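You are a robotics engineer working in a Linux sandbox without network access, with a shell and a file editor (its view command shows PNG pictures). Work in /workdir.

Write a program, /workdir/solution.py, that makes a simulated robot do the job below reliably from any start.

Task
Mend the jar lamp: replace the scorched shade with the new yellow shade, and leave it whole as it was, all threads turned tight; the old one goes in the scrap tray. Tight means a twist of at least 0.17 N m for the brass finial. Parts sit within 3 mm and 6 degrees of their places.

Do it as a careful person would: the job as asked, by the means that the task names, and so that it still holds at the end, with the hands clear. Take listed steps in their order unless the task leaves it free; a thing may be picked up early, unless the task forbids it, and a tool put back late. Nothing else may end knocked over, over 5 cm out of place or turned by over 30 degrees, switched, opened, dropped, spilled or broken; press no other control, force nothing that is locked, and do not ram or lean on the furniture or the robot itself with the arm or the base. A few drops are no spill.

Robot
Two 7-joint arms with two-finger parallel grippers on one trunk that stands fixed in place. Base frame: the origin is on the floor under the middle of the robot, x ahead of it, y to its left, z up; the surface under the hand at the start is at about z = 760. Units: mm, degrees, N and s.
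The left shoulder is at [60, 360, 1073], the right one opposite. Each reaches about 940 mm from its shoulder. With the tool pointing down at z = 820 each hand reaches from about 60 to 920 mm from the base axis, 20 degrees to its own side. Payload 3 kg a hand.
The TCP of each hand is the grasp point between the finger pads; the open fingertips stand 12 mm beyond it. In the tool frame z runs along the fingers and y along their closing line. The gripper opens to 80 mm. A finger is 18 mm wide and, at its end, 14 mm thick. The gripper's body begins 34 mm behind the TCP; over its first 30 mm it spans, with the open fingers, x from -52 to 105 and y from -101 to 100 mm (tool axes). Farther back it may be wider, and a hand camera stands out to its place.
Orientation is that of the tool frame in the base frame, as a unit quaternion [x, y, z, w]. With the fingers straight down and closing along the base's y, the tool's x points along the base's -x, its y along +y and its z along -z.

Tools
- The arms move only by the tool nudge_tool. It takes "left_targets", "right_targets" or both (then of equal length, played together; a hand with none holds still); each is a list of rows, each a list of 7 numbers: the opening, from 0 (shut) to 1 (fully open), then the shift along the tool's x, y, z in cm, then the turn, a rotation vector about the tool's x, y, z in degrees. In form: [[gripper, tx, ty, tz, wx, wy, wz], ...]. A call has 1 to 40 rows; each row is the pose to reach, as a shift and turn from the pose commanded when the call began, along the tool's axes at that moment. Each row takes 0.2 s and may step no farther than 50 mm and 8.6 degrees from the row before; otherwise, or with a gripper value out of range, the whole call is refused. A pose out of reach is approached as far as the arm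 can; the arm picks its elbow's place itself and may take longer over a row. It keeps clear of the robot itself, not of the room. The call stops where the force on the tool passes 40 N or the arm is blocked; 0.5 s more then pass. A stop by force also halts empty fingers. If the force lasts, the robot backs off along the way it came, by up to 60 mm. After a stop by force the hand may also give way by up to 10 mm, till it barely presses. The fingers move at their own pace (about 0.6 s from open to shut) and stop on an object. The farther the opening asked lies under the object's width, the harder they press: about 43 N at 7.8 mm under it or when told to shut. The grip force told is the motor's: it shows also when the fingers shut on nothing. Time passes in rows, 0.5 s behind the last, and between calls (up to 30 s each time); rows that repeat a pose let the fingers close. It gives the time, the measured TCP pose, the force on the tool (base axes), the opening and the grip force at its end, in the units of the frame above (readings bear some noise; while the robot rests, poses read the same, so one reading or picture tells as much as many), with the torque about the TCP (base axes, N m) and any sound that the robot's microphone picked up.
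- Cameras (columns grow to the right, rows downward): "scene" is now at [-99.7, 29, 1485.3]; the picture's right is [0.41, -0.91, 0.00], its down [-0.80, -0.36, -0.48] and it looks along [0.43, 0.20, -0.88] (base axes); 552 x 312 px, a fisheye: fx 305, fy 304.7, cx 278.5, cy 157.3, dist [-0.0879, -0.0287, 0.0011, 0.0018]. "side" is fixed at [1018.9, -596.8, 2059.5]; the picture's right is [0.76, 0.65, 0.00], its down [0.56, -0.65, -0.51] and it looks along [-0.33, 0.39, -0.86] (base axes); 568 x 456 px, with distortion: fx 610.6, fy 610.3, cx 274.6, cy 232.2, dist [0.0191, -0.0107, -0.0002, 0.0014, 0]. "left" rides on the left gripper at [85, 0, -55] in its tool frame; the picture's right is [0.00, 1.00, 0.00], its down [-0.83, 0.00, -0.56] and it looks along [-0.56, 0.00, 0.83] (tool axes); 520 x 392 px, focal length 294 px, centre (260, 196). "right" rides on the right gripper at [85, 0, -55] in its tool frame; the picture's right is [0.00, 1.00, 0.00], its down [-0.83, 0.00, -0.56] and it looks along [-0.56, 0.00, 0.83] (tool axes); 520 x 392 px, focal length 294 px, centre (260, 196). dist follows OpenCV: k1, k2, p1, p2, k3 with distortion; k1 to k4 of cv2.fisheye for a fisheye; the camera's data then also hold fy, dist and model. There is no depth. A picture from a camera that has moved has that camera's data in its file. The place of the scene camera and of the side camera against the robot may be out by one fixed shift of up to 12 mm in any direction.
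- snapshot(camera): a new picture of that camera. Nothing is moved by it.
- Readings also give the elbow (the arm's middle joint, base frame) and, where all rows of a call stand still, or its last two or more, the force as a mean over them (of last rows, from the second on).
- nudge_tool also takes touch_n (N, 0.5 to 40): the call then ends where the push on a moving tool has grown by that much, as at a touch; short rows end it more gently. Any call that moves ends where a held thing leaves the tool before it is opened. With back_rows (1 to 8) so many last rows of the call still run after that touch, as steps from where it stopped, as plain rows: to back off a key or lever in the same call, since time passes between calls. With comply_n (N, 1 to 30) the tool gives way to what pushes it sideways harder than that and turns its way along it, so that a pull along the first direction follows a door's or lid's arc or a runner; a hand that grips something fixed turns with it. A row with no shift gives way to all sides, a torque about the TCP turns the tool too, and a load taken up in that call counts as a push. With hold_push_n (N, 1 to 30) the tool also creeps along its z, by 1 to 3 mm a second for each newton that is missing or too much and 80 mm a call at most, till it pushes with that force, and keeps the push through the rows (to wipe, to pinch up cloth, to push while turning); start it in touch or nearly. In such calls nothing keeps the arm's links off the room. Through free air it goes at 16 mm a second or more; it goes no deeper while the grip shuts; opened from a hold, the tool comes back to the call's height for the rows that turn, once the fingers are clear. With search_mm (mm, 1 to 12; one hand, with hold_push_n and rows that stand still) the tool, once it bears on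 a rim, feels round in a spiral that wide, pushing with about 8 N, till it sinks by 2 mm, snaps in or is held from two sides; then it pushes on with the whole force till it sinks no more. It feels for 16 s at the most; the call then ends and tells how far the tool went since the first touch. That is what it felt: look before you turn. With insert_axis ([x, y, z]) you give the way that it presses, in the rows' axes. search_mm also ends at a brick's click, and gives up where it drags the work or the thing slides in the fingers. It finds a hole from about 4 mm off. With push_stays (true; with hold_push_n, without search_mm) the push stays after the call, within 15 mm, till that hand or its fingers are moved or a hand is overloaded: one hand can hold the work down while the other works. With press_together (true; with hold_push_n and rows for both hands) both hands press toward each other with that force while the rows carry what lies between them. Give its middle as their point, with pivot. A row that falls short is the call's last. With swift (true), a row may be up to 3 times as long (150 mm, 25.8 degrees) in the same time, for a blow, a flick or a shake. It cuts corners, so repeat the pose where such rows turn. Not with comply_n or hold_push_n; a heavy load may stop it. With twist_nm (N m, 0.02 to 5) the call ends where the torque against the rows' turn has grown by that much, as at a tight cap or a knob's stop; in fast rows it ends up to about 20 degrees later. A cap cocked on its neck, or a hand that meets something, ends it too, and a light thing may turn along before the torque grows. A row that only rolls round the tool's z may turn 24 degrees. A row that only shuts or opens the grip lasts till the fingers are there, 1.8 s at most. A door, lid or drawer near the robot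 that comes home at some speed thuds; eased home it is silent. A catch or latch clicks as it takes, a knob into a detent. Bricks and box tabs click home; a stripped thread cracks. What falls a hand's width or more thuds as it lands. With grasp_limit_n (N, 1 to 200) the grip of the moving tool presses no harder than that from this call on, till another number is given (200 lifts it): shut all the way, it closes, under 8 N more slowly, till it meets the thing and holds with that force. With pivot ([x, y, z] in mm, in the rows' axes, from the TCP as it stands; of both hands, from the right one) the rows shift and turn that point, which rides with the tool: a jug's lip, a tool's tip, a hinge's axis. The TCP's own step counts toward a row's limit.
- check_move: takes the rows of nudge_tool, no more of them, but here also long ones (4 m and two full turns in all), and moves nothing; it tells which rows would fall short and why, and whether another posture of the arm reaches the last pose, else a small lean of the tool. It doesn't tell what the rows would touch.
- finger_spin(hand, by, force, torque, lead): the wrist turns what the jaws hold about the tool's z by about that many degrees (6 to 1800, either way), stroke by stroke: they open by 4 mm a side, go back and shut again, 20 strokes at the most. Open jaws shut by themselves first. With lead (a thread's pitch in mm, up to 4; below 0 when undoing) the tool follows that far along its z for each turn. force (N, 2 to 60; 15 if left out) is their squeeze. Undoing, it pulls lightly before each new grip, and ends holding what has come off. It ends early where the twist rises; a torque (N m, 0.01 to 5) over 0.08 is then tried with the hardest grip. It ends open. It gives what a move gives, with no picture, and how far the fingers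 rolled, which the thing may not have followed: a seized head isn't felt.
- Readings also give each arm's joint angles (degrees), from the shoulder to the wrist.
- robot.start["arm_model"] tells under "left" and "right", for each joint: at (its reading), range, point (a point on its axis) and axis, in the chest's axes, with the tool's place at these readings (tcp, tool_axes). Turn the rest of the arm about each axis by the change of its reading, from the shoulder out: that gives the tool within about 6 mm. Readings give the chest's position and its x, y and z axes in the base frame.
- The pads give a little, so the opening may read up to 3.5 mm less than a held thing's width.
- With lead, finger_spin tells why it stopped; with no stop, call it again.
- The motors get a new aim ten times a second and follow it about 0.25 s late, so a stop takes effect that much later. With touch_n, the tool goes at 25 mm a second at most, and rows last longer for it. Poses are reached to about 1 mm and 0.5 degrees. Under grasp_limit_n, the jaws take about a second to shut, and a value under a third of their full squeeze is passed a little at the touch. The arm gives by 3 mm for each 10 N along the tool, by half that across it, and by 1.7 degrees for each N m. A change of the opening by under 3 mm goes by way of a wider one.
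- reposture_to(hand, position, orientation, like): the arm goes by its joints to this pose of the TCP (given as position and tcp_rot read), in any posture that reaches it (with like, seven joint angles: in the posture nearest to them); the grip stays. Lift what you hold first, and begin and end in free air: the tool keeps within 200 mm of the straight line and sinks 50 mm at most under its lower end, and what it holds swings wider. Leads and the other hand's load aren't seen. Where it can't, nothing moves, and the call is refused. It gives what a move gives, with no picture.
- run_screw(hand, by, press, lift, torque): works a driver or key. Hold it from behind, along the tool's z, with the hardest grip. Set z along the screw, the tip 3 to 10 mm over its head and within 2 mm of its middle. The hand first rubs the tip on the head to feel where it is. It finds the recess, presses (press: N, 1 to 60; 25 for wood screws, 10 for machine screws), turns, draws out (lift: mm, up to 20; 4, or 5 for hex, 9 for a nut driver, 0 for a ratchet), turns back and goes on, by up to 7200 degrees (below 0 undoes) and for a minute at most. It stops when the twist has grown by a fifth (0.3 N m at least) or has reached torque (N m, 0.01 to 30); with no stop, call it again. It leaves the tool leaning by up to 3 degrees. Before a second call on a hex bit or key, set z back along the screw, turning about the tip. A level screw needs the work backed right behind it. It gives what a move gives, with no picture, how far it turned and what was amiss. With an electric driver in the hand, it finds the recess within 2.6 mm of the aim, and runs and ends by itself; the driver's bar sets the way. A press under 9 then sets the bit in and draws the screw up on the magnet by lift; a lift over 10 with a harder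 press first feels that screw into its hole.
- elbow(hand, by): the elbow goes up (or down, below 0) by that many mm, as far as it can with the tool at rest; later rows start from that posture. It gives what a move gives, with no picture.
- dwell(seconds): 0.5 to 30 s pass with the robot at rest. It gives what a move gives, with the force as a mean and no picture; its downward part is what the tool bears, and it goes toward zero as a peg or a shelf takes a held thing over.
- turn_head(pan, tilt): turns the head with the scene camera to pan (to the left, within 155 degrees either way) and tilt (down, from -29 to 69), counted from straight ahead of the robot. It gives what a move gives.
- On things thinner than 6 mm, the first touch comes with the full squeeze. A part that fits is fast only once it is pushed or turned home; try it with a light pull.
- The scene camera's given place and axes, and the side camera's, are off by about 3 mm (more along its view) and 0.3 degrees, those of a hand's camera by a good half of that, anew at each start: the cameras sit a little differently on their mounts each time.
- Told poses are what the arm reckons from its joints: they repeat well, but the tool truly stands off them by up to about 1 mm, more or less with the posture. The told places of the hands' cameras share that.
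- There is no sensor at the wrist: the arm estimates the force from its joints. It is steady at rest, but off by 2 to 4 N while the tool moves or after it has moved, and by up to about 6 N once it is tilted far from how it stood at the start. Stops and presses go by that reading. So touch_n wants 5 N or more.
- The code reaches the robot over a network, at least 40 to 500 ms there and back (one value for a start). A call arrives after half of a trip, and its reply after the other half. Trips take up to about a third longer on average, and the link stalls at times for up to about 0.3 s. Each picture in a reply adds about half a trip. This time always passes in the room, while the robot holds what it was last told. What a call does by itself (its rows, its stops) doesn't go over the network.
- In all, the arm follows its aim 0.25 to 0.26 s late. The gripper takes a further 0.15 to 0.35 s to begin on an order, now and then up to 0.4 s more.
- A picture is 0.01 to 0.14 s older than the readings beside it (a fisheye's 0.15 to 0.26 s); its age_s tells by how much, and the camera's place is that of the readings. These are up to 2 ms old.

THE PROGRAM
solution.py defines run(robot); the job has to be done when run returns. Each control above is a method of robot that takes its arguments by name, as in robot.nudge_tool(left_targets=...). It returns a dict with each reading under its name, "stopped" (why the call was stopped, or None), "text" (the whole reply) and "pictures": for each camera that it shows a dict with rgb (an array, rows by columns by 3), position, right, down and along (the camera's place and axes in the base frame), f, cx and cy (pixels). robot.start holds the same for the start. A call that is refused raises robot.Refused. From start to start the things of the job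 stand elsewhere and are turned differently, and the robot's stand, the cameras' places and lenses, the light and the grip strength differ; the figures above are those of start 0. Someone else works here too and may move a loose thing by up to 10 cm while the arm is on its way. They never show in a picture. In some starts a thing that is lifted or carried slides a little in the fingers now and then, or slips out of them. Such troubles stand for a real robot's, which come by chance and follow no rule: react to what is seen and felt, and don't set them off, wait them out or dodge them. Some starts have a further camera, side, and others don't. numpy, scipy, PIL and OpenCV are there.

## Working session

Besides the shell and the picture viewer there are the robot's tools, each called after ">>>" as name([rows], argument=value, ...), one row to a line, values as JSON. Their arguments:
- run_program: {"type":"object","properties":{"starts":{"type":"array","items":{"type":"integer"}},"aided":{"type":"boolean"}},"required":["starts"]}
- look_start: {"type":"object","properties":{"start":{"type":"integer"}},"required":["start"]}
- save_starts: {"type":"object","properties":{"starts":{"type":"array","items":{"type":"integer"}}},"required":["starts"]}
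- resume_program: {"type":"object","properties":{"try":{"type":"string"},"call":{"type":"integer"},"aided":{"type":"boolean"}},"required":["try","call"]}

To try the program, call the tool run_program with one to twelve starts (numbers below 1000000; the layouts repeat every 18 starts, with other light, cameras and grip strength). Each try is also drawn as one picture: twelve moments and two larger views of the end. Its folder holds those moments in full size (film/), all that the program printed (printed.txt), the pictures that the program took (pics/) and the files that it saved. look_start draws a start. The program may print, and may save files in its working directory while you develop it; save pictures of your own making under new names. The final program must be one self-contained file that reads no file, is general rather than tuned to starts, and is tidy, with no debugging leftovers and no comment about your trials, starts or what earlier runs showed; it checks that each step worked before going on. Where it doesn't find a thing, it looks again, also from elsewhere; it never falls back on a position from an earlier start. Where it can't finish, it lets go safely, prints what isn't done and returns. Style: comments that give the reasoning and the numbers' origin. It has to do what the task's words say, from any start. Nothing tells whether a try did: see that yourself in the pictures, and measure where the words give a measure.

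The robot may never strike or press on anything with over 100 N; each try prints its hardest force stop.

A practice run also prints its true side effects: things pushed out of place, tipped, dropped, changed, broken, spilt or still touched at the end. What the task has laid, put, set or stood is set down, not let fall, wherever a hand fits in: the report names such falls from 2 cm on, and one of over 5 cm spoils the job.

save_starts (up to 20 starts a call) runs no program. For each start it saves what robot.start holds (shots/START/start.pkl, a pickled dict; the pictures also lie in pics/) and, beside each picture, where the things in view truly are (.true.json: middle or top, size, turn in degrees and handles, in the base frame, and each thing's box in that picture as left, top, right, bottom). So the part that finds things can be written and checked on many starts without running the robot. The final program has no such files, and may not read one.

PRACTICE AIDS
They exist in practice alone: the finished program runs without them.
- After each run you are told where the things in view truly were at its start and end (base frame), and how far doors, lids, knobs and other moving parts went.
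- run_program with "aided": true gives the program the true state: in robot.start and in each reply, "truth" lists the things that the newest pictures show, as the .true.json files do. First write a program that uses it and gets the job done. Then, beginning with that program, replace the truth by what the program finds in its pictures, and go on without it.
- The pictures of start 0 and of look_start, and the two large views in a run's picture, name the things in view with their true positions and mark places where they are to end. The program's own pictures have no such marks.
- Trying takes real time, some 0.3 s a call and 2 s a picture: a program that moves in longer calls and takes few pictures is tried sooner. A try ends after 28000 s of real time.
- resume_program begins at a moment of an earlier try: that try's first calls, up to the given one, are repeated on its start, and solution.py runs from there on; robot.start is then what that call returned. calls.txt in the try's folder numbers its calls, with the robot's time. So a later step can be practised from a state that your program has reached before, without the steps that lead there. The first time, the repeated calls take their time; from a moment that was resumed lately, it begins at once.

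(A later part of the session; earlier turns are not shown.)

>>> run_program(starts=[400,401,402,403,404,405,406,407,408,409,410,411])

```text
start 400: the program ran to its end; ended at 567 s after 436 calls; force stops 0; side effects: none; picture: runs/032_start400/film.png
truly, at the start (base frame, mm): blue jar lamp middle [637.0, 215.0, 849.0], turned -110.0 degrees; yellow shade middle [673.0, 424.0, 805.0], turned -96.0 degrees; brass finial middle [637.0, 215.0, 944.0], turned -110.0 degrees; scorched shade middle [637.0, 215.0, 890.0], turned -110.0 degrees; scrap tray top [691.0, -210.0, 764.0], turned -75.0 degrees
truly, at the end (base frame, mm): blue jar lamp middle [635.0, 215.0, 849.0], turned -110.0 degrees; yellow shade middle [634.0, 215.0, 890.0], turned -111.0 degrees; brass finial middle [635.0, 215.0, 944.0], turned 124.0 degrees; scorched shade middle [688.0, -212.0, 809.0], turned 90.0 degrees; scrap tray top [691.0, -210.0, 764.0], turned -75.0 degrees
truly, parts that move: peg lever turns from 0 (shut) to 15 (open) degrees: 7.3 at the start, 7.3 to 7.3 on the way, 7.3 at the end; peg lever turns from 0 (shut) to 15 (open) degrees: 7.3 at the start, 7.3 to 7.3 on the way, 7.3 at the end; peg lever turns from 0 (shut) to 15 (open) degrees: -0 at the start, -0 to -0 on the way, -0 at the end; peg lever turns from 0 (shut) to 15 (open) degrees: -0 at the start, -0 to -0 on the way, -0 at the end; peg lever turns from 0 (shut) to 15 (open) degrees: -0 at the start, -0 to -0 on the way, -0 at the end; peg lever turns from 0 (shut) to 15 (open) degrees: -0 at the start, -0 to -0 on the way, -0 at the end; peg lever turns from 0 (shut) to 15 (open) degrees: -0 at the start, -0 to -0 on the way, -0 at the end; peg lever turns from 0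 (shut) to 15 (open) degrees: 7.3 at the start, 7.3 to 7.3 on the way, 7.3 at the end
Done: find the lamp, the yellow shade and the tray.
Done: take the finial off.
Done: put the scorched shade in the tray.
Done: seat the yellow shade on the lamp.
The finial stood a twist of 0.34 N m.
Done: screw the finial on tight.
Done: check the lamp.
calls 436 views 67 t 566.9

start 401: the program ran to its end; ended at 1172 s after 671 calls; force stops 0; side effects: none; picture: runs/032_start401/film.png
truly, at the start (base frame, mm): blue jar lamp middle [631.0, 14.0, 849.0], turned -109.0 degrees; yellow shade middle [584.0, 277.0, 805.0], turned 73.0 degrees; brass finial middle [631.0, 14.0, 944.0], turned -109.0 degrees; scorched shade middle [631.0, 14.0, 890.0], turned -109.0 degrees; scrap tray top [604.0, -232.0, 764.0], turned -168.0 degrees; clothes peg middle [962.0, -291.0, 939.0], turned 26.0 degrees; peg lever middle [963.0, -285.0, 934.0], turned to 7.3 degrees (shut 0.0, open 15.0); scrap tray middle [604.0, -232.0, 780.0], turned -168.0 degrees; clothes peg middle [907.0, -139.0, 910.0], turned 16.0 degrees; peg lever middle [912.0, -144.0, 907.0], turned to 7.3 degrees (shut 0.0, open 15.0); clothes peg middle [769.0, -275.0, 765.0], turned 78.0 degrees; peg lever middle [776.0, -273.0, 765.0], turned to -0.0 degrees (shut 0.0, open 15.0)
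truly, at the end (base frame, mm): blue jar lamp middle [630.0, 14.0, 849.0], turned -110.0 degrees; yellow shade middle [630.0, 14.0, 890.0], turned 129.0 degrees; brass finial middle [630.0, 14.0, 944.0], turned 137.0 degrees; scorched shade middle [604.0, -233.0, 809.0], turned -150.0 degrees; scrap tray top [604.0, -232.0, 764.0], turned -168.0 degrees
truly, parts that move: peg lever turns from 0 (shut) to 15 (open) degrees: 7.3 at the start, 7.3 to 7.3 on the way, 7.3 at the end; peg lever turns from 0 (shut) to 15 (open) degrees: 7.3 at the start, 7.3 to 7.3 on the way, 7.3 at the end; peg lever turns from 0 (shut) to 15 (open) degrees: -0 at the start, -0 to -0 on the way, -0 at the end; peg lever turns from 0 (shut) to 15 (open) degrees: 7.3 at the start, 7.3 to 7.3 on the way, 7.3 at the end; peg lever turns from 0 (shut) to 15 (open) degrees: -0 at the start, -0 to -0 on the way, -0 at the end; kit box lid turns from 0 (shut) to 170 (open) degrees: 0 at the start, 0 to 0 on the way, 0 at the end; peg lever turns from 0 (shut) to 15 (open) degrees: -0 at the start, -0 to -0 on the way, -0 at the end; peg lever turns from 0 (shut) to 15 (open) degrees: -0 at the start, -0 to -0 on the way, -0 at the end
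Done: find the lamp, the yellow shade and the tray.
Done: take the finial off.
Done: put the scorched shade in the tray.
Done: seat the yellow shade on the lamp.
Setback: the finial has left the fingers.
Setback: the finial lies where the fingers cannot get at it.
The finial stood a twist of 0.30 N m.
Done: screw the finial on tight.
Done: check the lamp.
calls 671 views 96 t 1172.0

start 402: the program ran to its end; ended at 771 s after 551 calls; force stops 0; side effects: none; picture: runs/032_start402/film.png
truly, at the start (base frame, mm): blue jar lamp middle [583.0, 39.0, 849.0], turned -164.0 degrees; yellow shade middle [546.0, 240.0, 805.0], turned -119.0 degrees; brass finial middle [583.0, 39.0, 944.0], turned -164.0 degrees; scorched shade middle [583.0, 39.0, 890.0], turned -164.0 degrees; scrap tray top [592.0, -289.0, 764.0], turned -71.0 degrees; scrap tray middle [592.0, -289.0, 780.0], turned -71.0 degrees
truly, at the end (base frame, mm): blue jar lamp middle [583.0, 38.0, 849.0], turned -165.0 degrees; yellow shade middle [583.0, 37.0, 890.0], turned -165.0 degrees; brass finial middle [583.0, 38.0, 944.0], turned 86.0 degrees; scorched shade middle [593.0, -290.0, 809.0], turned -150.0 degrees; scrap tray top [592.0, -289.0, 764.0], turned -71.0 degrees
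truly, parts that move: peg lever turns from 0 (shut) to 15 (open) degrees: 7.3 at the start, 7.3 to 7.3 on the way, 7.3 at the end; peg lever turns from 0 (shut) to 15 (open) degrees: 7.3 at the start, 7.3 to 7.3 on the way, 7.3 at the end; peg lever turns from 0 (shut) to 15 (open) degrees: -0 at the start, -0 to -0 on the way, -0 at the end; peg lever turns from 0 (shut) to 15 (open) degrees: -0 at the start, -0 to -0 on the way, -0 at the end; peg lever turns from 0 (shut) to 15 (open) degrees: -0 at the start, -0 to -0 on the way, -0 at the end; peg lever turns from 0 (shut) to 15 (open) degrees: -0 at the start, -0 to -0 on the way, -0 at the end; peg lever turns from 0 (shut) to 15 (open) degrees: -0 at the start, -0 to -0 on the way, -0 at the end; peg lever turns from 0 (shut) to 15 (open) degrees: 7.3 at the start, 7.3 to 7.3 on the way, 7.3 at the end
Done: find the lamp, the yellow shade and the tray.
Done: take the finial off.
Done: put the scorched shade in the tray.
Setback: the yellow shade has left the fingers.
Done: seat the yellow shade on the lamp.
The finial stood a twist of 0.45 N m.
Done: screw the finial on tight.
Done: check the lamp.
calls 551 views 103 t 771.0

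start 403: the program ran to its end; ended at 550 s after 410 calls; force stops 0; side effects: none; picture: runs/032_start403/film.png
truly, at the start (base frame, mm): blue jar lamp middle [586.0, -64.0, 849.0], turned -143.0 degrees; yellow shade middle [618.0, 161.0, 805.0], turned -169.0 degrees; brass finial middle [586.0, -64.0, 944.0], turned -143.0 degrees; scorched shade middle [586.0, -64.0, 890.0], turned -143.0 degrees; scrap tray top [612.0, -307.0, 764.0], turned -86.0 degrees; scrap tray middle [612.0, -307.0, 780.0], turned -86.0 degrees
truly, at the end (base frame, mm): blue jar lamp middle [586.0, -63.0, 849.0], turned -145.0 degrees; yellow shade middle [586.0, -62.0, 890.0], turned 95.0 degrees; brass finial middle [586.0, -63.0, 944.0], turned 101.0 degrees; scorched shade middle [612.0, -308.0, 809.0], turned -150.0 degrees; scrap tray top [612.0, -307.0, 764.0], turned -86.0 degrees
truly, parts that move: peg lever turns from 0 (shut) to 15 (open) degrees: -0 at the start, -0 to -0 on the way, -0 at the end; peg lever turns from 0 (shut) to 15 (open) degrees: 7.3 at the start, 7.3 to 7.3 on the way, 7.3 at the end; peg lever turns from 0 (shut) to 15 (open) degrees: 7.3 at the start, 7.3 to 7.3 on the way, 7.3 at the end; peg lever turns from 0 (shut) to 15 (open) degrees: -0 at the start, -0 to -0 on the way, -0 at the end; peg lever turns from 0 (shut) to 15 (open) degrees: -0 at the start, -0 to -0 on the way, -0 at the end; peg lever turns from 0 (shut) to 15 (open) degrees: -0 at the start, -0 to -0 on the way, -0 at the end; peg lever turns from 0 (shut) to 15 (open) degrees: -0 at the start, -0 to -0 on the way, -0 at the end; peg lever turns from 0 (shut) to 15 (open) degrees: -0 at the start, -0 to -0 on the way, -0 at the end
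Done: find the lamp, the yellow shade and the tray.
Done: take the finial off.
Done: put the scorched shade in the tray.
Done: seat the yellow shade on the lamp.
The finial stood a twist of 0.35 N m.
Done: screw the finial on tight.
Done: check the lamp.
calls 410 views 61 t 549.9

start 404: the program ran to its end; ended at 562 s after 438 calls; force stops 0; side effects: none; picture: runs/032_start404/film.png
truly, at the start (base frame, mm): blue jar lamp middle [696.0, -86.0, 849.0], turned -67.0 degrees; yellow shade middle [629.0, 116.0, 805.0], turned 24.0 degrees; brass finial middle [696.0, -86.0, 944.0], turned -67.0 degrees; scorched shade middle [696.0, -86.0, 890.0], turned -67.0 degrees; scrap tray top [669.0, -391.0, 764.0], turned -70.0 degrees; scrap tray middle [669.0, -391.0, 780.0], turned -70.0 degrees
truly, at the end (base frame, mm): blue jar lamp middle [697.0, -90.0, 849.0], turned -63.0 degrees; yellow shade middle [697.0, -91.0, 890.0], turned -67.0 degrees; brass finial middle [697.0, -90.0, 944.0], turned 45.0 degrees; scorched shade middle [668.0, -391.0, 809.0], turned -45.0 degrees; scrap tray top [669.0, -391.0, 764.0], turned -70.0 degrees
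truly, parts that move: peg lever turns from 0 (shut) to 15 (open) degrees: -0 at the start, -0 to -0 on the way, -0 at the end; peg lever turns from 0 (shut) to 15 (open) degrees: 7.3 at the start, 7.3 to 7.3 on the way, 7.3 at the end; peg lever turns from 0 (shut) to 15 (open) degrees: -0 at the start, -0 to -0 on the way, -0 at the end; peg lever turns from 0 (shut) to 15 (open) degrees: 7.3 at the start, 7.3 to 7.3 on the way, 7.3 at the end; peg lever turns from 0 (shut) to 15 (open) degrees: -0 at the start, -0 to -0 on the way, -0 at the end; peg lever turns from 0 (shut) to 15 (open) degrees: -0 at the start, -0 to -0 on the way, -0 at the end; peg lever turns from 0 (shut) to 15 (open) degrees: -0 at the start, -0 to -0 on the way, -0 at the end; peg lever turns from 0 (shut) to 15 (open) degrees: -0 at the start, -0 to -0 on the way, -0 at the end
Done: find the lamp, the yellow shade and the tray.
Done: take the finial off.
Done: put the scorched shade in the tray.
Setback: the yellow shade has been moved.
Done: seat the yellow shade on the lamp.
The finial stood a twist of 0.34 N m.
Done: screw the finial on tight.
Done: check the lamp.
calls 438 views 62 t 561.7

start 405: the program ran to its end; ended at 991 s after 602 calls; force stops 0; side effects: none; picture: runs/032_start405/film.png
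truly, at the start (base frame, mm): blue jar lamp middle [573.0, 141.0, 849.0], turned -101.0 degrees; yellow shade middle [569.0, 339.0, 805.0], turned -168.0 degrees; brass finial middle [573.0, 141.0, 944.0], turned -101.0 degrees; scorched shade middle [573.0, 141.0, 890.0], turned -101.0 degrees; scrap tray top [539.0, -321.0, 764.0], turned -121.0 degrees; clothes peg middle [912.0, -141.0, 939.0], turned 26.0 degrees; peg lever middle [913.0, -135.0, 934.0], turned to 7.3 degrees (shut 0.0, open 15.0); clothes peg middle [857.0, 11.0, 910.0], turned 16.0 degrees; peg lever middle [862.0, 6.0, 907.0], turned to 7.3 degrees (shut 0.0, open 15.0); clothes peg middle [719.0, -125.0, 765.0], turned 78.0 degrees; peg lever middle [726.0, -123.0, 765.0], turned to -0.0 degrees (shut 0.0, open 15.0); front fabric margin middle [902.0, -70.0, 860.0], its own corners [[884.0, 5.0, 797.0], [886.0, 1.0, 794.0], [869.0, -5.0, 793.0], [867.0, -1.0, 796.0]], 37% lying open; clothes peg middle [790.0, -162.0, 774.0], turned 22.0 degrees; peg lever middle [796.0, -166.0, 774.0], turned to -0.0 degrees (shut 0.0, open 15.0); peg lever middle [858.0, 15.0, 847.0], turned to 7.3 degrees (shut 0.0, open 15.0); clothes peg middle [853.0, 21.0, 846.0], turned 19.0 degrees
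truly, at the end (base frame, mm): blue jar lamp middle [575.0, 141.0, 849.0], turned -102.0 degrees; yellow shade middle [576.0, 141.0, 890.0], turned 137.0 degrees; brass finial middle [575.0, 141.0, 944.0], turned 98.0 degrees; scorched shade middle [537.0, -324.0, 809.0], turned -30.0 degrees; scrap tray top [539.0, -321.0, 764.0], turned -121.0 degrees
truly, parts that move: peg lever turns from 0 (shut) to 15 (open) degrees: 7.3 at the start, 7.3 to 7.3 on the way, 7.3 at the end; peg lever turns from 0 (shut) to 15 (open) degrees: 7.3 at the start, 7.3 to 7.3 on the way, 7.3 at the end; peg lever turns from 0 (shut) to 15 (open) degrees: -0 at the start, -0 to -0 on the way, -0 at the end; peg lever turns from 0 (shut) to 15 (open) degrees: -0 at the start, -0 to -0 on the way, -0 at the end; peg lever turns from 0 (shut) to 15 (open) degrees: 7.3 at the start, 7.3 to 7.3 on the way, 7.3 at the end; peg lever turns from 0 (shut) to 15 (open) degrees: -0 at the start, -0 to -0 on the way, -0 at the end; peg lever turns from 0 (shut) to 15 (open) degrees: -0 at the start, -0 to -0 on the way, -0 at the end; peg lever turns from 0 (shut) to 15 (open) degrees: -0 at the start, -0 to -0 on the way, -0 at the end
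Done: find the lamp, the yellow shade and the tray.
Done: take the finial off.
Done: put the scorched shade in the tray.
Done: seat the yellow shade on the lamp.
The finial stood a twist of 0.48 N m.
Done: screw the finial on tight.
Done: check the lamp.
calls 602 views 126 t 991.2

start 406: the program ran to its end; ended at 663 s after 467 calls; force stops 0; side effects: none; picture: runs/032_start406/film.png
truly, at the start (base frame, mm): blue jar lamp middle [757.0, 16.0, 849.0], turned -125.0 degrees; yellow shade middle [675.0, 332.0, 805.0], turned -139.0 degrees; brass finial middle [757.0, 16.0, 944.0], turned -125.0 degrees; scorched shade middle [757.0, 16.0, 890.0], turned -125.0 degrees; scrap tray top [679.0, -191.0, 764.0], turned -88.0 degrees
truly, at the end (base frame, mm): blue jar lamp middle [757.0, 16.0, 849.0], turned -125.0 degrees; yellow shade middle [756.0, 17.0, 890.0], turned 114.0 degrees; brass finial middle [757.0, 16.0, 944.0], turned 138.0 degrees; scorched shade middle [678.0, -191.0, 809.0], turned 90.0 degrees; scrap tray top [679.0, -191.0, 764.0], turned -88.0 degrees
truly, parts that move: peg lever turns from 0 (shut) to 15 (open) degrees: 7.3 at the start, 7.3 to 7.3 on the way, 7.3 at the end; peg lever turns from 0 (shut) to 15 (open) degrees: 7.3 at the start, 7.3 to 7.3 on the way, 7.3 at the end; peg lever turns from 0 (shut) to 15 (open) degrees: -0 at the start, -0 to -0 on the way, -0 at the end; peg lever turns from 0 (shut) to 15 (open) degrees: -0 at the start, -0 to -0 on the way, -0 at the end; peg lever turns from 0 (shut) to 15 (open) degrees: 7.3 at the start, 7.3 to 7.3 on the way, 7.3 at the end; kit box lid turns from 0 (shut) to 170 (open) degrees: 0 at the start, 0 to 0 on the way, 0 at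 the end; peg lever turns from 0 (shut) to 15 (open) degrees: -0 at the start, -0 to -0 on the way, -0 at the end; peg lever turns from 0 (shut) to 15 (open) degrees: -0 at the start, -0 to -0 on the way, -0 at the end
Done: find the lamp, the yellow shade and the tray.
Done: take the finial off.
Done: put the scorched shade in the tray.
Done: seat the yellow shade on the lamp.
The finial stood a twist of 0.41 N m.
Done: screw the finial on tight.
Done: check the lamp.
calls 467 views 73 t 662.5

start 407: the program ran to its end; ended at 692 s after 525 calls; force stops 0; side effects: none; picture: runs/032_start407/film.png
truly, at the start (base frame, mm): blue jar lamp middle [615.0, 48.0, 849.0], turned -98.0 degrees; yellow shade middle [651.0, 369.0, 805.0], turned 132.0 degrees; brass finial middle [615.0, 48.0, 944.0], turned -98.0 degrees; scorched shade middle [615.0, 48.0, 890.0], turned -98.0 degrees; scrap tray top [651.0, -291.0, 764.0], turned -75.0 degrees; scrap tray middle [651.0, -291.0, 780.0], turned -75.0 degrees
truly, at the end (base frame, mm): blue jar lamp middle [615.0, 48.0, 849.0], turned -98.0 degrees; yellow shade middle [615.0, 48.0, 890.0], turned 20.0 degrees; brass finial middle [615.0, 48.0, 944.0], turned 140.0 degrees; scorched shade middle [652.0, -292.0, 809.0], turned -150.0 degrees; scrap tray top [651.0, -291.0, 764.0], turned -75.0 degrees
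truly, parts that move: peg lever turns from 0 (shut) to 15 (open) degrees: -0 at the start, -0 to -0 on the way, -0 at the end; peg lever turns from 0 (shut) to 15 (open) degrees: 7.3 at the start, 7.3 to 7.3 on the way, 7.3 at the end; peg lever turns from 0 (shut) to 15 (open) degrees: 7.3 at the start, 7.3 to 7.3 on the way, 7.3 at the end; peg lever turns from 0 (shut) to 15 (open) degrees: -0 at the start, -0 to -0 on the way, -0 at the end; peg lever turns from 0 (shut) to 15 (open) degrees: -0 at the start, -0 to -0 on the way, -0 at the end; peg lever turns from 0 (shut) to 15 (open) degrees: -0 at the start, -0 to -0 on the way, -0 at the end; peg lever turns from 0 (shut) to 15 (open) degrees: -0 at the start, -0 to -0 on the way, -0 at the end; peg lever turns from 0 (shut) to 15 (open) degrees: -0 at the start, -0 to -0 on the way, -0 at the end
Done: find the lamp, the yellow shade and the tray.
Done: take the finial off.
Done: put the scorched shade in the tray.
Done: seat the yellow shade on the lamp.
Setback: the finial has been moved.
Setback: the finial has been moved.
The finial stood a twist of 0.38 N m.
Done: screw the finial on tight.
Done: check the lamp.
calls 525 views 72 t 692.1

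start 408: the program ran to its end; ended at 558 s after 400 calls; force stops 0; side effects: none; picture: runs/032_start408/film.png
truly, at the start (base frame, mm): blue jar lamp middle [773.0, -45.0, 849.0], turned -135.0 degrees; yellow shade middle [702.0, 234.0, 805.0], turned -24.0 degrees; brass finial middle [773.0, -45.0, 944.0], turned -135.0 degrees; scorched shade middle [773.0, -45.0, 890.0], turned -135.0 degrees; scrap tray top [694.0, -359.0, 764.0], turned -90.0 degrees
truly, at the end (base frame, mm): blue jar lamp middle [774.0, -46.0, 849.0], turned -136.0 degrees; yellow shade middle [774.0, -47.0, 890.0], turned -137.0 degrees; brass finial middle [774.0, -46.0, 944.0], turned 95.0 degrees; scorched shade middle [696.0, -361.0, 809.0], turned 75.0 degrees; scrap tray top [694.0, -359.0, 764.0], turned -90.0 degrees
truly, parts that move: peg lever turns from 0 (shut) to 15 (open) degrees: 7.3 at the start, 7.3 to 7.3 on the way, 7.3 at the end; peg lever turns from 0 (shut) to 15 (open) degrees: 7.3 at the start, 7.3 to 7.3 on the way, 7.3 at the end; peg lever turns from 0 (shut) to 15 (open) degrees: -0 at the start, -0 to -0 on the way, -0 at the end; peg lever turns from 0 (shut) to 15 (open) degrees: -0 at the start, -0 to -0 on the way, -0 at the end; peg lever turns from 0 (shut) to 15 (open) degrees: -0 at the start, -0 to -0 on the way, -0 at the end; peg lever turns from 0 (shut) to 15 (open) degrees: -0 at the start, -0 to -0 on the way, -0 at the end; peg lever turns from 0 (shut) to 15 (open) degrees: -0 at the start, -0 to -0 on the way, -0 at the end; peg lever turns from 0 (shut) to 15 (open) degrees: -0 at the start, -0 to -0 on the way, -0 at the end
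Done: find the lamp, the yellow shade and the tray.
Done: take the finial off.
Done: put the scorched shade in the tray.
Done: seat the yellow shade on the lamp.
The finial stood a twist of 0.36 N m.
Done: screw the finial on tight.
Done: check the lamp.
calls 400 views 61 t 557.7

start 409: the program ran to its end; ended at 642 s after 469 calls; force stops 0; side effects: none; picture: runs/032_start409/film.png
truly, at the start (base frame, mm): blue jar lamp middle [699.0, 15.0, 849.0], turned -102.0 degrees; yellow shade middle [701.0, 223.0, 805.0], turned -99.0 degrees; brass finial middle [699.0, 15.0, 944.0], turned -102.0 degrees; scorched shade middle [699.0, 15.0, 890.0], turned -102.0 degrees; scrap tray top [704.0, -462.0, 764.0], turned -102.0 degrees; scrap tray middle [704.0, -462.0, 780.0], turned -102.0 degrees
truly, at the end (base frame, mm): blue jar lamp middle [696.0, 17.0, 849.0], turned -101.0 degrees; yellow shade middle [696.0, 17.0, 890.0], turned 137.0 degrees; brass finial middle [696.0, 17.0, 944.0], turned -154.0 degrees; scorched shade middle [702.0, -462.0, 809.0], turned -165.0 degrees; scrap tray top [704.0, -462.0, 764.0], turned -102.0 degrees
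truly, parts that move: peg lever turns from 0 (shut) to 15 (open) degrees: 7.3 at the start, 7.3 to 7.3 on the way, 7.3 at the end; peg lever turns from 0 (shut) to 15 (open) degrees: 7.3 at the start, 7.3 to 7.3 on the way, 7.3 at the end; peg lever turns from 0 (shut) to 15 (open) degrees: -0 at the start, -0 to -0 on the way, -0 at the end; peg lever turns from 0 (shut) to 15 (open) degrees: -0 at the start, -0 to -0 on the way, -0 at the end; lamp switch turns from -11 (shut) to 11 (open) degrees: -11 at the start, -11 to -11 on the way, -11 at the end; peg lever turns from 0 (shut) to 15 (open) degrees: -0 at the start, -0 to -0 on the way, -0 at the end; peg lever turns from 0 (shut) to 15 (open) degrees: -0 at the start, -0 to -0 on the way, -0 at the end; peg lever turns from 0 (shut) to 15 (open) degrees: -0 at the start, -0 to -0 on the way, -0 at the end
Done: find the lamp, the yellow shade and the tray.
Done: take the finial off.
Done: put the scorched shade in the tray.
Done: seat the yellow shade on the lamp.
The finial stood a twist of 0.27 N m.
Done: screw the finial on tight.
Done: check the lamp.
calls 469 views 67 t 642.0

start 410: the program ran to its end; ended at 625 s after 420 calls; force stops 0; side effects: none; picture: runs/032_start410/film.png
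truly, at the start (base frame, mm): blue jar lamp middle [804.0, -77.0, 849.0], turned 179.0 degrees; yellow shade middle [617.0, 1.0, 805.0], turned -130.0 degrees; brass finial middle [804.0, -77.0, 944.0], turned 179.0 degrees; scorched shade middle [804.0, -77.0, 890.0], turned 179.0 degrees; scrap tray top [656.0, -462.0, 764.0], turned -101.0 degrees; scrap tray middle [656.0, -462.0, 780.0], turned -101.0 degrees
truly, at the end (base frame, mm): blue jar lamp middle [804.0, -73.0, 849.0], turned 174.0 degrees; yellow shade middle [805.0, -72.0, 890.0], turned 171.0 degrees; brass finial middle [804.0, -73.0, 944.0], turned -132.0 degrees; scorched shade middle [657.0, -459.0, 809.0], turned 74.0 degrees; scrap tray top [656.0, -462.0, 764.0], turned -101.0 degrees
truly, parts that move: peg lever turns from 0 (shut) to 15 (open) degrees: 7.3 at the start, 7.3 to 7.3 on the way, 7.3 at the end; peg lever turns from 0 (shut) to 15 (open) degrees: 7.3 at the start, 7.3 to 7.3 on the way, 7.3 at the end; peg lever turns from 0 (shut) to 15 (open) degrees: -0 at the start, -0 to -0 on the way, -0 at the end; peg lever turns from 0 (shut) to 15 (open) degrees: -0 at the start, -0 to -0 on the way, -0 at the end; peg lever turns from 0 (shut) to 15 (open) degrees: 7.3 at the start, 7.3 to 7.3 on the way, 7.3 at the end; peg lever turns from 0 (shut) to 15 (open) degrees: -0 at the start, -0 to -0 on the way, -0 at the end; peg lever turns from 0 (shut) to 15 (open) degrees: -0 at the start, -0 to -0 on the way, -0 at the end; peg lever turns from 0 (shut) to 15 (open) degrees: -0 at the start, -0 to -0 on the way, -0 at the end
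Done: find the lamp, the yellow shade and the tray.
Done: take the finial off.
Done: put the scorched shade in the tray.
Setback: the yellow shade has been moved.
Done: seat the yellow shade on the lamp.
The finial stood a twist of 0.35 N m.
Done: screw the finial on tight.
Done: check the lamp.
calls 420 views 65 t 625.3

start 411: the program ran to its end; ended at 593 s after 413 calls; force stops 0; side effects: none; picture: runs/032_start411/film.png
truly, at the start (base frame, mm): blue jar lamp middle [674.0, -45.0, 849.0], turned -43.0 degrees; yellow shade middle [592.0, 237.0, 805.0], turned -180.0 degrees; brass finial middle [674.0, -45.0, 944.0], turned -43.0 degrees; scorched shade middle [674.0, -45.0, 890.0], turned -43.0 degrees; scrap tray top [563.0, -306.0, 764.0], turned -76.0 degrees; scrap tray middle [563.0, -306.0, 780.0], turned -76.0 degrees; nozzle cap middle [972.0, 243.0, 934.0], turned -63.0 degrees; tucking tool middle [786.0, 219.0, 765.0], turned -65.0 degrees; glue nozzle middle [972.0, 243.0, 919.0], turned -63.0 degrees
truly, at the end (base frame, mm): blue jar lamp middle [674.0, -45.0, 849.0], turned -44.0 degrees; yellow shade middle [674.0, -45.0, 890.0], turned -43.0 degrees; brass finial middle [674.0, -45.0, 944.0], turned -105.0 degrees; scorched shade middle [563.0, -308.0, 809.0], turned -30.0 degrees; scrap tray top [563.0, -306.0, 764.0], turned -76.0 degrees
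truly, parts that move: peg lever turns from 0 (shut) to 15 (open) degrees: 7.3 at the start, 7.3 to 7.3 on the way, 7.3 at the end; peg lever turns from 0 (shut) to 15 (open) degrees: 7.3 at the start, 7.3 to 7.3 on the way, 7.3 at the end; peg lever turns from 0 (shut) to 15 (open) degrees: -0 at the start, -0 to -0 on the way, -0 at the end; peg lever turns from 0 (shut) to 15 (open) degrees: -0 at the start, -0 to -0 on the way, -0 at the end; peg lever turns from 0 (shut) to 15 (open) degrees: 7.3 at the start, 7.3 to 7.3 on the way, 7.3 at the end; peg lever turns from 0 (shut) to 15 (open) degrees: -0 at the start, -0 to -0 on the way, -0 at the end; peg lever turns from 0 (shut) to 15 (open) degrees: -0 at the start, -0 to -0 on the way, -0 at the end; peg lever turns from 0 (shut) to 15 (open) degrees: -0 at the start, -0 to -0 on the way, -0 at the end
Done: find the lamp, the yellow shade and the tray.
Done: take the finial off.
Done: put the scorched shade in the tray.
Done: seat the yellow shade on the lamp.
The finial stood a twist of 0.36 N m.
Done: screw the finial on tight.
Done: check the lamp.
calls 413 views 57 t 593.2
```

View /workdir/runs/032_start401/film.png

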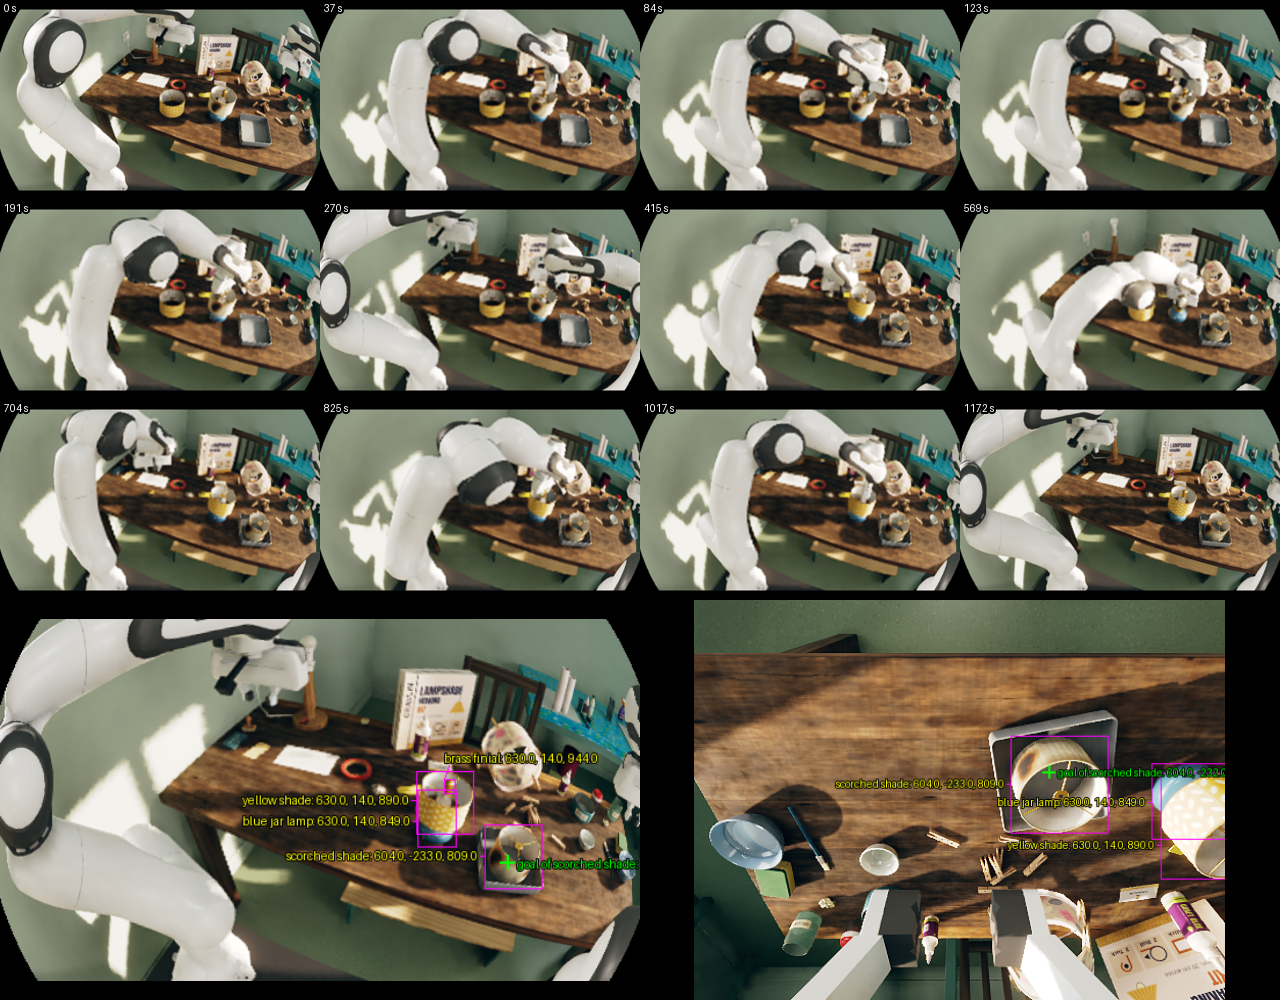

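```bash
cd /workdir; cat dev/tt.py | head -30; python3 dev/tt.py 032_start40{0,1,2,3,4,5,6,7,8,9} 032_start41{0,1} | cut -c1-260
```

```text
"""tightening summary"""
import sys,re
for run in sys.argv[1:]:
    print('==',run); lamp=fin=None; last=None; on=False; out=[]; eng=None; y0=None
    for l in open(f'/workdir/runs/{run}/log.txt'):
        m=re.search(r'TRUTH (blue jar lamp|brass finial) \(\[(.*?)\], (\S+),',l)
        if m:
            if m[1][1]=='l': lamp=(eval(m[2]),float(m[3])); y0=y0 or lamp
            else: fin=(eval(m[2]),float(m[3]))
            continue
        if '>> set_finial_on_stud' in l: on=True; eng=None
        if on and eng is None and '>> grip_head' in l: eng=fin[1]-lamp[1]; out.append(f'engaged: lamp {lamp[1]-y0[1]:.0f}')
        if on and '>> tighten' in l: out.append('\n T:'); n=0
        if on and '#' in l:
            if last and eng is not None and 'push_stays' in last:
                mm=re.search(r'-> \((.*?)\) yaw (\S+).*F (\S+) Tz (\S+) w \S+ (\S+)',last)
                past=-((fin[1]-lamp[1]-eng+180)%360-180)
                if -15<past<60 and fin[0][2]<944.6: out.append(f'{past:.0f}/{lamp[1]-y0[1]:.0f}/{float(mm[1].split(",")[2])%10:.1f}/{mm[4]}')
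                g=mm[5]
            last=l
    print(' '.join(out),'grip',g if on and eng is not None else '', 'drift',lamp[0][0]-y0[0][0],lamp[0][1]-y0[0][1])
== 032_start400Traceback (most recent call last):
  File "/workdir/dev/tt.py", line 12, in <module>
    if on and eng is None and '>> grip_head' in l: eng=fin[1]-lamp[1]; out.append(f'engaged: lamp {lamp[1]-y0[1]:.0f}')
                                                       ~~~^^^
TypeError: 'NoneType' object is not subscriptable
```

```bash
cd /workdir && grep -E ">>|!!|find_finial |settle_finial|spots" runs/032_start407/log.txt | awk '/fasten_finial/{p=1} p' | grep -vE "watch_lamp|grip_head" | cut -c1-200 | head -50; echo; grep -E ">>|!!" runs/032_start405/log.txt | awk '{print $1,$2,$3,$4,$5}' | sed 's/\[ */[/' | awk '{k=$3; if(k!=p){printf "%s %s; ", $1,k}; p=k}' | cut -c1-3000
```

```text
[ 305.5] >> fasten_finial
[ 305.5] >> fit_new_shade
[ 305.5] >> inspect left yellow shade
[ 307.6] >> spot_shade  yellow shade
[ 307.6] >> bring_finial left
[ 307.6] >> fetch_finial left
[ 307.6] >> pick_finial
[ 307.6] >> inspect_finial
[ 307.6] >> look_for_finial 
[ 312.6]     find_finial 0.66 (725.5,194.5,760.0) yaw 1.1 tilt 0.0 | 0.55 (729.1,192.9,793.8) yaw 38.6 tilt 161.0 | 0.54 (727.2,192.7,793.8) yaw 54.2 tilt 161.0 (4.7s)
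[ 326.3]     settle_finial -0.81 (719.4,202.2,760.0) yaw 0.5 tilt 0.0 (0.0s)
[ 326.3] !! pick_finial Setback the finial has been moved
[ 326.3] !! fetch_finial Setback the finial has been moved
[ 326.3] !! bring_finial Setback the finial has been moved
[ 326.3] !! fasten_finial Setback the finial has been moved
[ 326.3] >> recover
[ 326.3] >> put_down
[ 329.6] >> fasten_finial
[ 329.6] >> fit_new_shade
[ 329.6] >> inspect left yellow shade
[ 333.0] >> spot_shade  yellow shade
[ 333.0] >> bring_finial left
[ 333.0] >> fetch_finial left
[ 333.0] >> pick_finial
[ 333.0] >> inspect_finial
[ 333.0] >> look_for_finial 
[ 337.4]     find_finial 0.80 (672.0,120.1,760.0) yaw 2.2 tilt 0.0 | 0.63 (672.7,111.8,793.8) yaw -105.6 tilt 161.0 | 0.58 (669.1,114.7,793.8) yaw -142.8 tilt 161.0 (4.2s)
[ 337.4] >> look_for_finial 
[ 348.2]     find_finial 0.72 (671.9,120.8,760.0) yaw -0.3 tilt 0.0 | 0.60 (670.1,119.5,793.8) yaw 135.4 tilt 161.0 | 0.59 (672.6,120.8,793.8) yaw 107.2 tilt 161.0 (4.5s)
[ 357.3]     settle_finial 0.35 (670.2,116.5,760.0) yaw -0.7 tilt 0.0 (0.0s)
[ 357.3] !! pick_finial Setback the finial has been moved
[ 357.3] !! fetch_finial Setback the finial has been moved
[ 357.3] !! bring_finial Setback the finial has been moved
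[ 357.3] !! fasten_finial Setback the finial has been moved
[ 357.3] >> recover
[ 357.3] >> put_down
[ 360.8] >> fasten_finial
[ 360.8] >> fit_new_shade
[ 360.8] >> inspect left yellow shade
[ 364.2] >> spot_shade  yellow shade
[ 364.2] >> bring_finial left
[ 364.2] >> fetch_finial left
[ 364.2] >> pick_finial
[ 364.2] >> inspect_finial
[ 364.2] >> look_for_finial 
[ 368.4]     find_finial 0.74 (671.9,120.8,760.0) yaw -0.2 tilt 0.0 | 0.64 (674.5,118.8,793.8) yaw 57.9 tilt 161.0 | 0.58 (677.3,115.5,793.8) yaw 30.3 tilt 161.0 (4.3s)
[ 376.8]     settle_finial 0.41 (670.4,116.5,760.0) yaw 1.7 tilt 0.0 (0.0s)
[ 383.0] >> put_finial_down left
[ 383.0] >> free_spots finial  
[ 383.0]     spots (720,225) (670,250) (720,280) (635,295) (640,350) (610,245) (695,330) (585,320)

[0.0] survey; [17.1] take_finial_off; [17.1] inspect; [28.3] spot_shade; [28.3] calibrate; [46.5] correct_mount; [48.8] unscrew; [48.8] grip_head; [52.9] watch_lamp; [54.3] tare; [72.0] loosen; [84.8] watch_lamp; [90.5] grip_head; [95.9] watch_lamp; [104.4] grip_head; [109.7] watch_lamp; [120.9] grip_head; [126.1] watch_lamp; [134.7] grip_head; [139.9] watch_lamp; [148.9] grip_head; [153.9] watch_lamp; [163.8] grip_head; [169.9] watch_lamp; [180.8] grip_head; [185.9] watch_lamp; [195.7] comes_off; [200.6] grip_head; [205.5] watch_lamp; [216.5] comes_off; [222.0] put_finial_down; [222.0] free_spots; [231.8] see_held_finial; [242.5] release; [245.6] scrap_old_shade; [245.6] inspect_tray; [257.4] fetch_shade; [257.4] inspect; [265.2] spot_shade; [265.2] calibrate; [282.8] correct_mount; [285.1] pick_shade; [300.2] spot_shade; [310.6] see_held_shade; [312.1] stand_shade; [320.1] see_held_shade; [321.6] lower_shade; [327.9] see_held_shade; [329.4] release; [333.9] inspect; [340.6] spot_shade; [340.6] fit_new_shade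; [340.6] inspect_bare_lamp; [353.1] fetch_shade; [353.1] inspect; [359.2] spot_shade; [368.5] pick_shade; [378.6] spot_shade; [389.6] see_held_shade; [391.1] seat_shade; [396.4] see_held_shade; [406.6] lower_shade; [409.0] see_held_shade; [410.6] release; [415.1] inspect; [420.6] spot_shade; [420.6] fasten_finial; [420.6] fit_new_shade; [420.6] inspect; [424.2] spot_shade; [424.2] bring_finial; [424.2] fetch_finial; [424.2] pick_finial; [424.2] inspect_finial; [424.2] look_for_finial; [463.6] set_finial_on_stud; [471.2] see_held_finial; [482.3] screw_down; [482.3] grip_head; [486.2] watch_lamp; [495.6] grip_head; [501.2] watch_lamp; [512.7] grip_head; [518.5] watch_lamp; [529.1] grip_head; [534.6] watch_lamp; [542.7] grip_head; [545.7] watch_lamp; [555.1] grip_head; [560.7] watch_lamp; [570.7] grip_head; [576.4] watch_lamp; [586.6] grip_head; [592.3] watch_lamp; [597.7] grip_head; [600.7] watch_lamp; [602.1] tare; [618.1] tighten; [626.3] watch_lamp; [790.8] grip_head; [796.2] watch_lamp; [803.8] tighten; [810.1] watch_lamp; [950.7] grip_head; [956.3] watch_lamp; [961.5] tighten; [967.9] watch_lamp; [979.9] release; [983.3] check; [983.3] inspect; [986.1] spot_shade; [986.1] put_down; 
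```

```bash
cd /workdir && awk '/>> tare/{n++} n>=2' runs/032_start405/log.txt | grep -E "idle|push_stays|reached|>> tighten|>> grip_head|'hold_push_n': 2" | sed -E 's/.*rows \(([^)]*)\).*-> \(([^)]*)\) yaw ([-0-9.]+).*F \(([^)]*)\) Tz ([-0-9.]+) w ([0-9.]+) ([0-9.]+).*/\5/' | tr '\n' ' ' | cut -c1-3000; echo; awk '/>> tare/{n++} n>=2' runs/032_start405/log.txt | head -14 | cut -c1-200; grep -B1 settle_finial runs/032_start407/log.txt | cut -c1-150; cat dev/vw.py
```

```text
[ 615.1]     idle (-0.18,-0.31,-0.78,-0.13) [ 618.1] >> tighten left -0.05 0.01 -0.01 0.0 0.15 0.14 0.08 0.06 0.2 0.16 0.12 0.13 0.1 0.11 0.18 0.04 0.09 0.09 0.11 0.09 0.08 0.08 0.02 0.08 0.12 0.12 0.01 0.04 0.05 0.08 0.08 0.14 0.14 0.06 0.06 0.01 0.13 0.02 0.0 0.05 0.09 -0.02 -0.07 -0.04 -0.04 0.02 -0.02 -0.14 -0.09 0.05 0.07 [ 790.8]     reached None [ 790.8] >> grip_head left  [ 803.8] >> tighten left 0.07 0.05 0.1 0.03 0.2 0.19 0.11 0.18 0.02 -0.06 -0.03 0.11 0.05 -0.01 0.01 0.07 0.02 -0.07 -0.02 -0.09 -0.13 0.0 0.04 0.09 0.14 0.09 0.03 -0.09 0.03 0.04 0.04 0.03 -0.05 0.02 0.02 -0.04 -0.03 0.06 0.11 0.08 0.06 0.01 0.0 0.12 0.14 0.22 0.04 [ 950.7]     reached None [ 950.7] >> grip_head left  [ 961.5] >> tighten left -0.03 0.0 -0.03 0.29 0.33 0.43 0.04 [ 979.9]     reached 0.4789999999999999 

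[ 602.1] >> tare
[ 604.3] #323 l 1 rows (0.5,0.0,0.0,0.0,0.0,0.0,1.0)  -> (575.3,141.5,965.4) yaw 66.5 tilt 0.3 F (-0.4,-1.0,-0.6) Tz -0.16 w 39.8 0.0 j7 90.9 
[ 605.5] #324 l 1 rows (0.5,0.0,0.0,0.0,0.0,0.0,1.0)  -> (575.3,141.5,965.4) yaw 65.3 tilt 0.2 F (-0.3,-0.7,-0.4) Tz -0.13 w 39.8 0.1 j7 89.9 
[ 606.7] #325 l 1 rows (0.5,0.0,0.0,0.0,0.0,0.0,1.0)  -> (575.3,141.5,965.4) yaw 64.5 tilt 0.2 F (-0.1,-0.8,-0.6) Tz -0.15 w 39.8 0.0 j7 88.9 
[ 607.9] #326 l 1 rows (0.5,0.0,0.0,0.0,0.0,0.0,1.0)  -> (575.3,141.5,965.4) yaw 63.3 tilt 0.2 F (-0.4,-0.4,-0.4) Tz -0.08 w 39.8 0.1 j7 87.9 
[ 609.1] #327 l 1 rows (0.5,0.0,0.0,0.0,0.0,0.0,1.0)  -> (575.3,141.5,965.4) yaw 62.5 tilt 0.3 F (-0.1,-0.2,-0.8) Tz -0.12 w 39.8 0.1 j7 86.9 
[ 610.4] #328 l 1 rows (0.5,0.0,0.0,0.0,0.0,0.0,1.0)  -> (575.3,141.5,965.4) yaw 61.4 tilt 0.3 F (-0.4,0.0,-1.1) Tz -0.13 w 39.8 0.0 j7 85.9 
[ 611.6] #329 l 1 rows (0.5,0.0,0.0,0.0,0.0,0.0,1.0)  -> (575.3,141.5,965.3) yaw 60.5 tilt 0.2 F (-0.2,0.0,-1.0) Tz -0.14 w 39.8 0.1 j7 84.9 
[ 612.8] #330 l 1 rows (0.5,0.0,0.0,0.0,0.0,0.0,1.0)  -> (575.3,141.5,965.3) yaw 59.3 tilt 0.2 F (0.3,0.3,-1.1) Tz -0.14 w 39.8 0.1 j7 83.9 
[ 614.0] #331 l 1 rows (0.5,0.0,0.0,0.0,0.0,0.0,1.0)  -> (575.3,141.5,965.3) yaw 58.4 tilt 0.2 F (0.1,0.0,-1.2) Tz -0.13 w 39.8 0.1 j7 82.9 
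[ 615.1] #332 l 1 rows (0.5,0.0,0.0,0.0,0.0,0.0,1.0)  -> (575.2,141.4,965.3) yaw 57.1 tilt 0.3 F (-0.3,-0.3,-0.6) Tz -0.11 w 39.8 0.1 j7 81.6 
[ 615.1]     idle (-0.18,-0.31,-0.78,-0.13)
[ 616.5] #333 l 2 rows (0.5,0.0,0.0,1.1,-0.3,-0.0,-9.9)  -> (575.2,141.2,953.4) yaw 67.2 tilt 0.4 F (0.0,-0.7,-0.6) Tz -0.03 w 39.8 0.0 j7 91.4 
[ 618.1] #334 l 1 rows (0.0,0.0,0.0,0.0,0.0,0.0,0.0)  -> (575.2,141.3,953.8) yaw 66.9 tilt 0.2 F (-0.7,-0.5,-1.0) Tz -0.06 w 23.8 41.9 j7 91.2 
[ 326.3] #237 snapshot left view 39
[ 326.3]     settle_finial -0.81 (719.4,202.2,760.0) yaw 0.5 tilt 0.0 (0.0s)
--
[ 357.3] #256 snapshot left view 43
[ 357.3]     settle_finial 0.35 (670.2,116.5,760.0) yaw -0.7 tilt 0.0 (0.0s)
--
[ 376.8] #270 snapshot left view 46
[ 376.8]     settle_finial 0.41 (670.4,116.5,760.0) yaw 1.7 tilt 0.0 (0.0s)
--
[ 414.5] #294 snapshot left view 49
[ 414.5]     settle_finial 0.73 (715.9,228.7,760.0) yaw 1.0 tilt 0.0 (0.0s)
"""montage of views: vw.py run cols scale n n n"""
import sys,pickle,numpy as np,cv2
run,cols,sc=sys.argv[1],int(sys.argv[2]),float(sys.argv[3])
ims=[]
for n in sys.argv[4:]:
    d=pickle.load(open(f'/workdir/runs/{run}/view_{int(n):03d}.pkl','rb'))
    im=cv2.resize(np.asarray(d['pic']['rgb'])[:,:,::-1].copy(),None,fx=sc,fy=sc,interpolation=cv2.INTER_CUBIC)
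    cv2.putText(im,str(n),(5,20),0,0.7,(255,0,255),2); ims.append(im)
while len(ims)%cols: ims.append(0*ims[0])
cv2.imwrite('/workdir/v/m.png',np.vstack([np.hstack(ims[i:i+cols]) for i in range(0,len(ims),cols)]))
```

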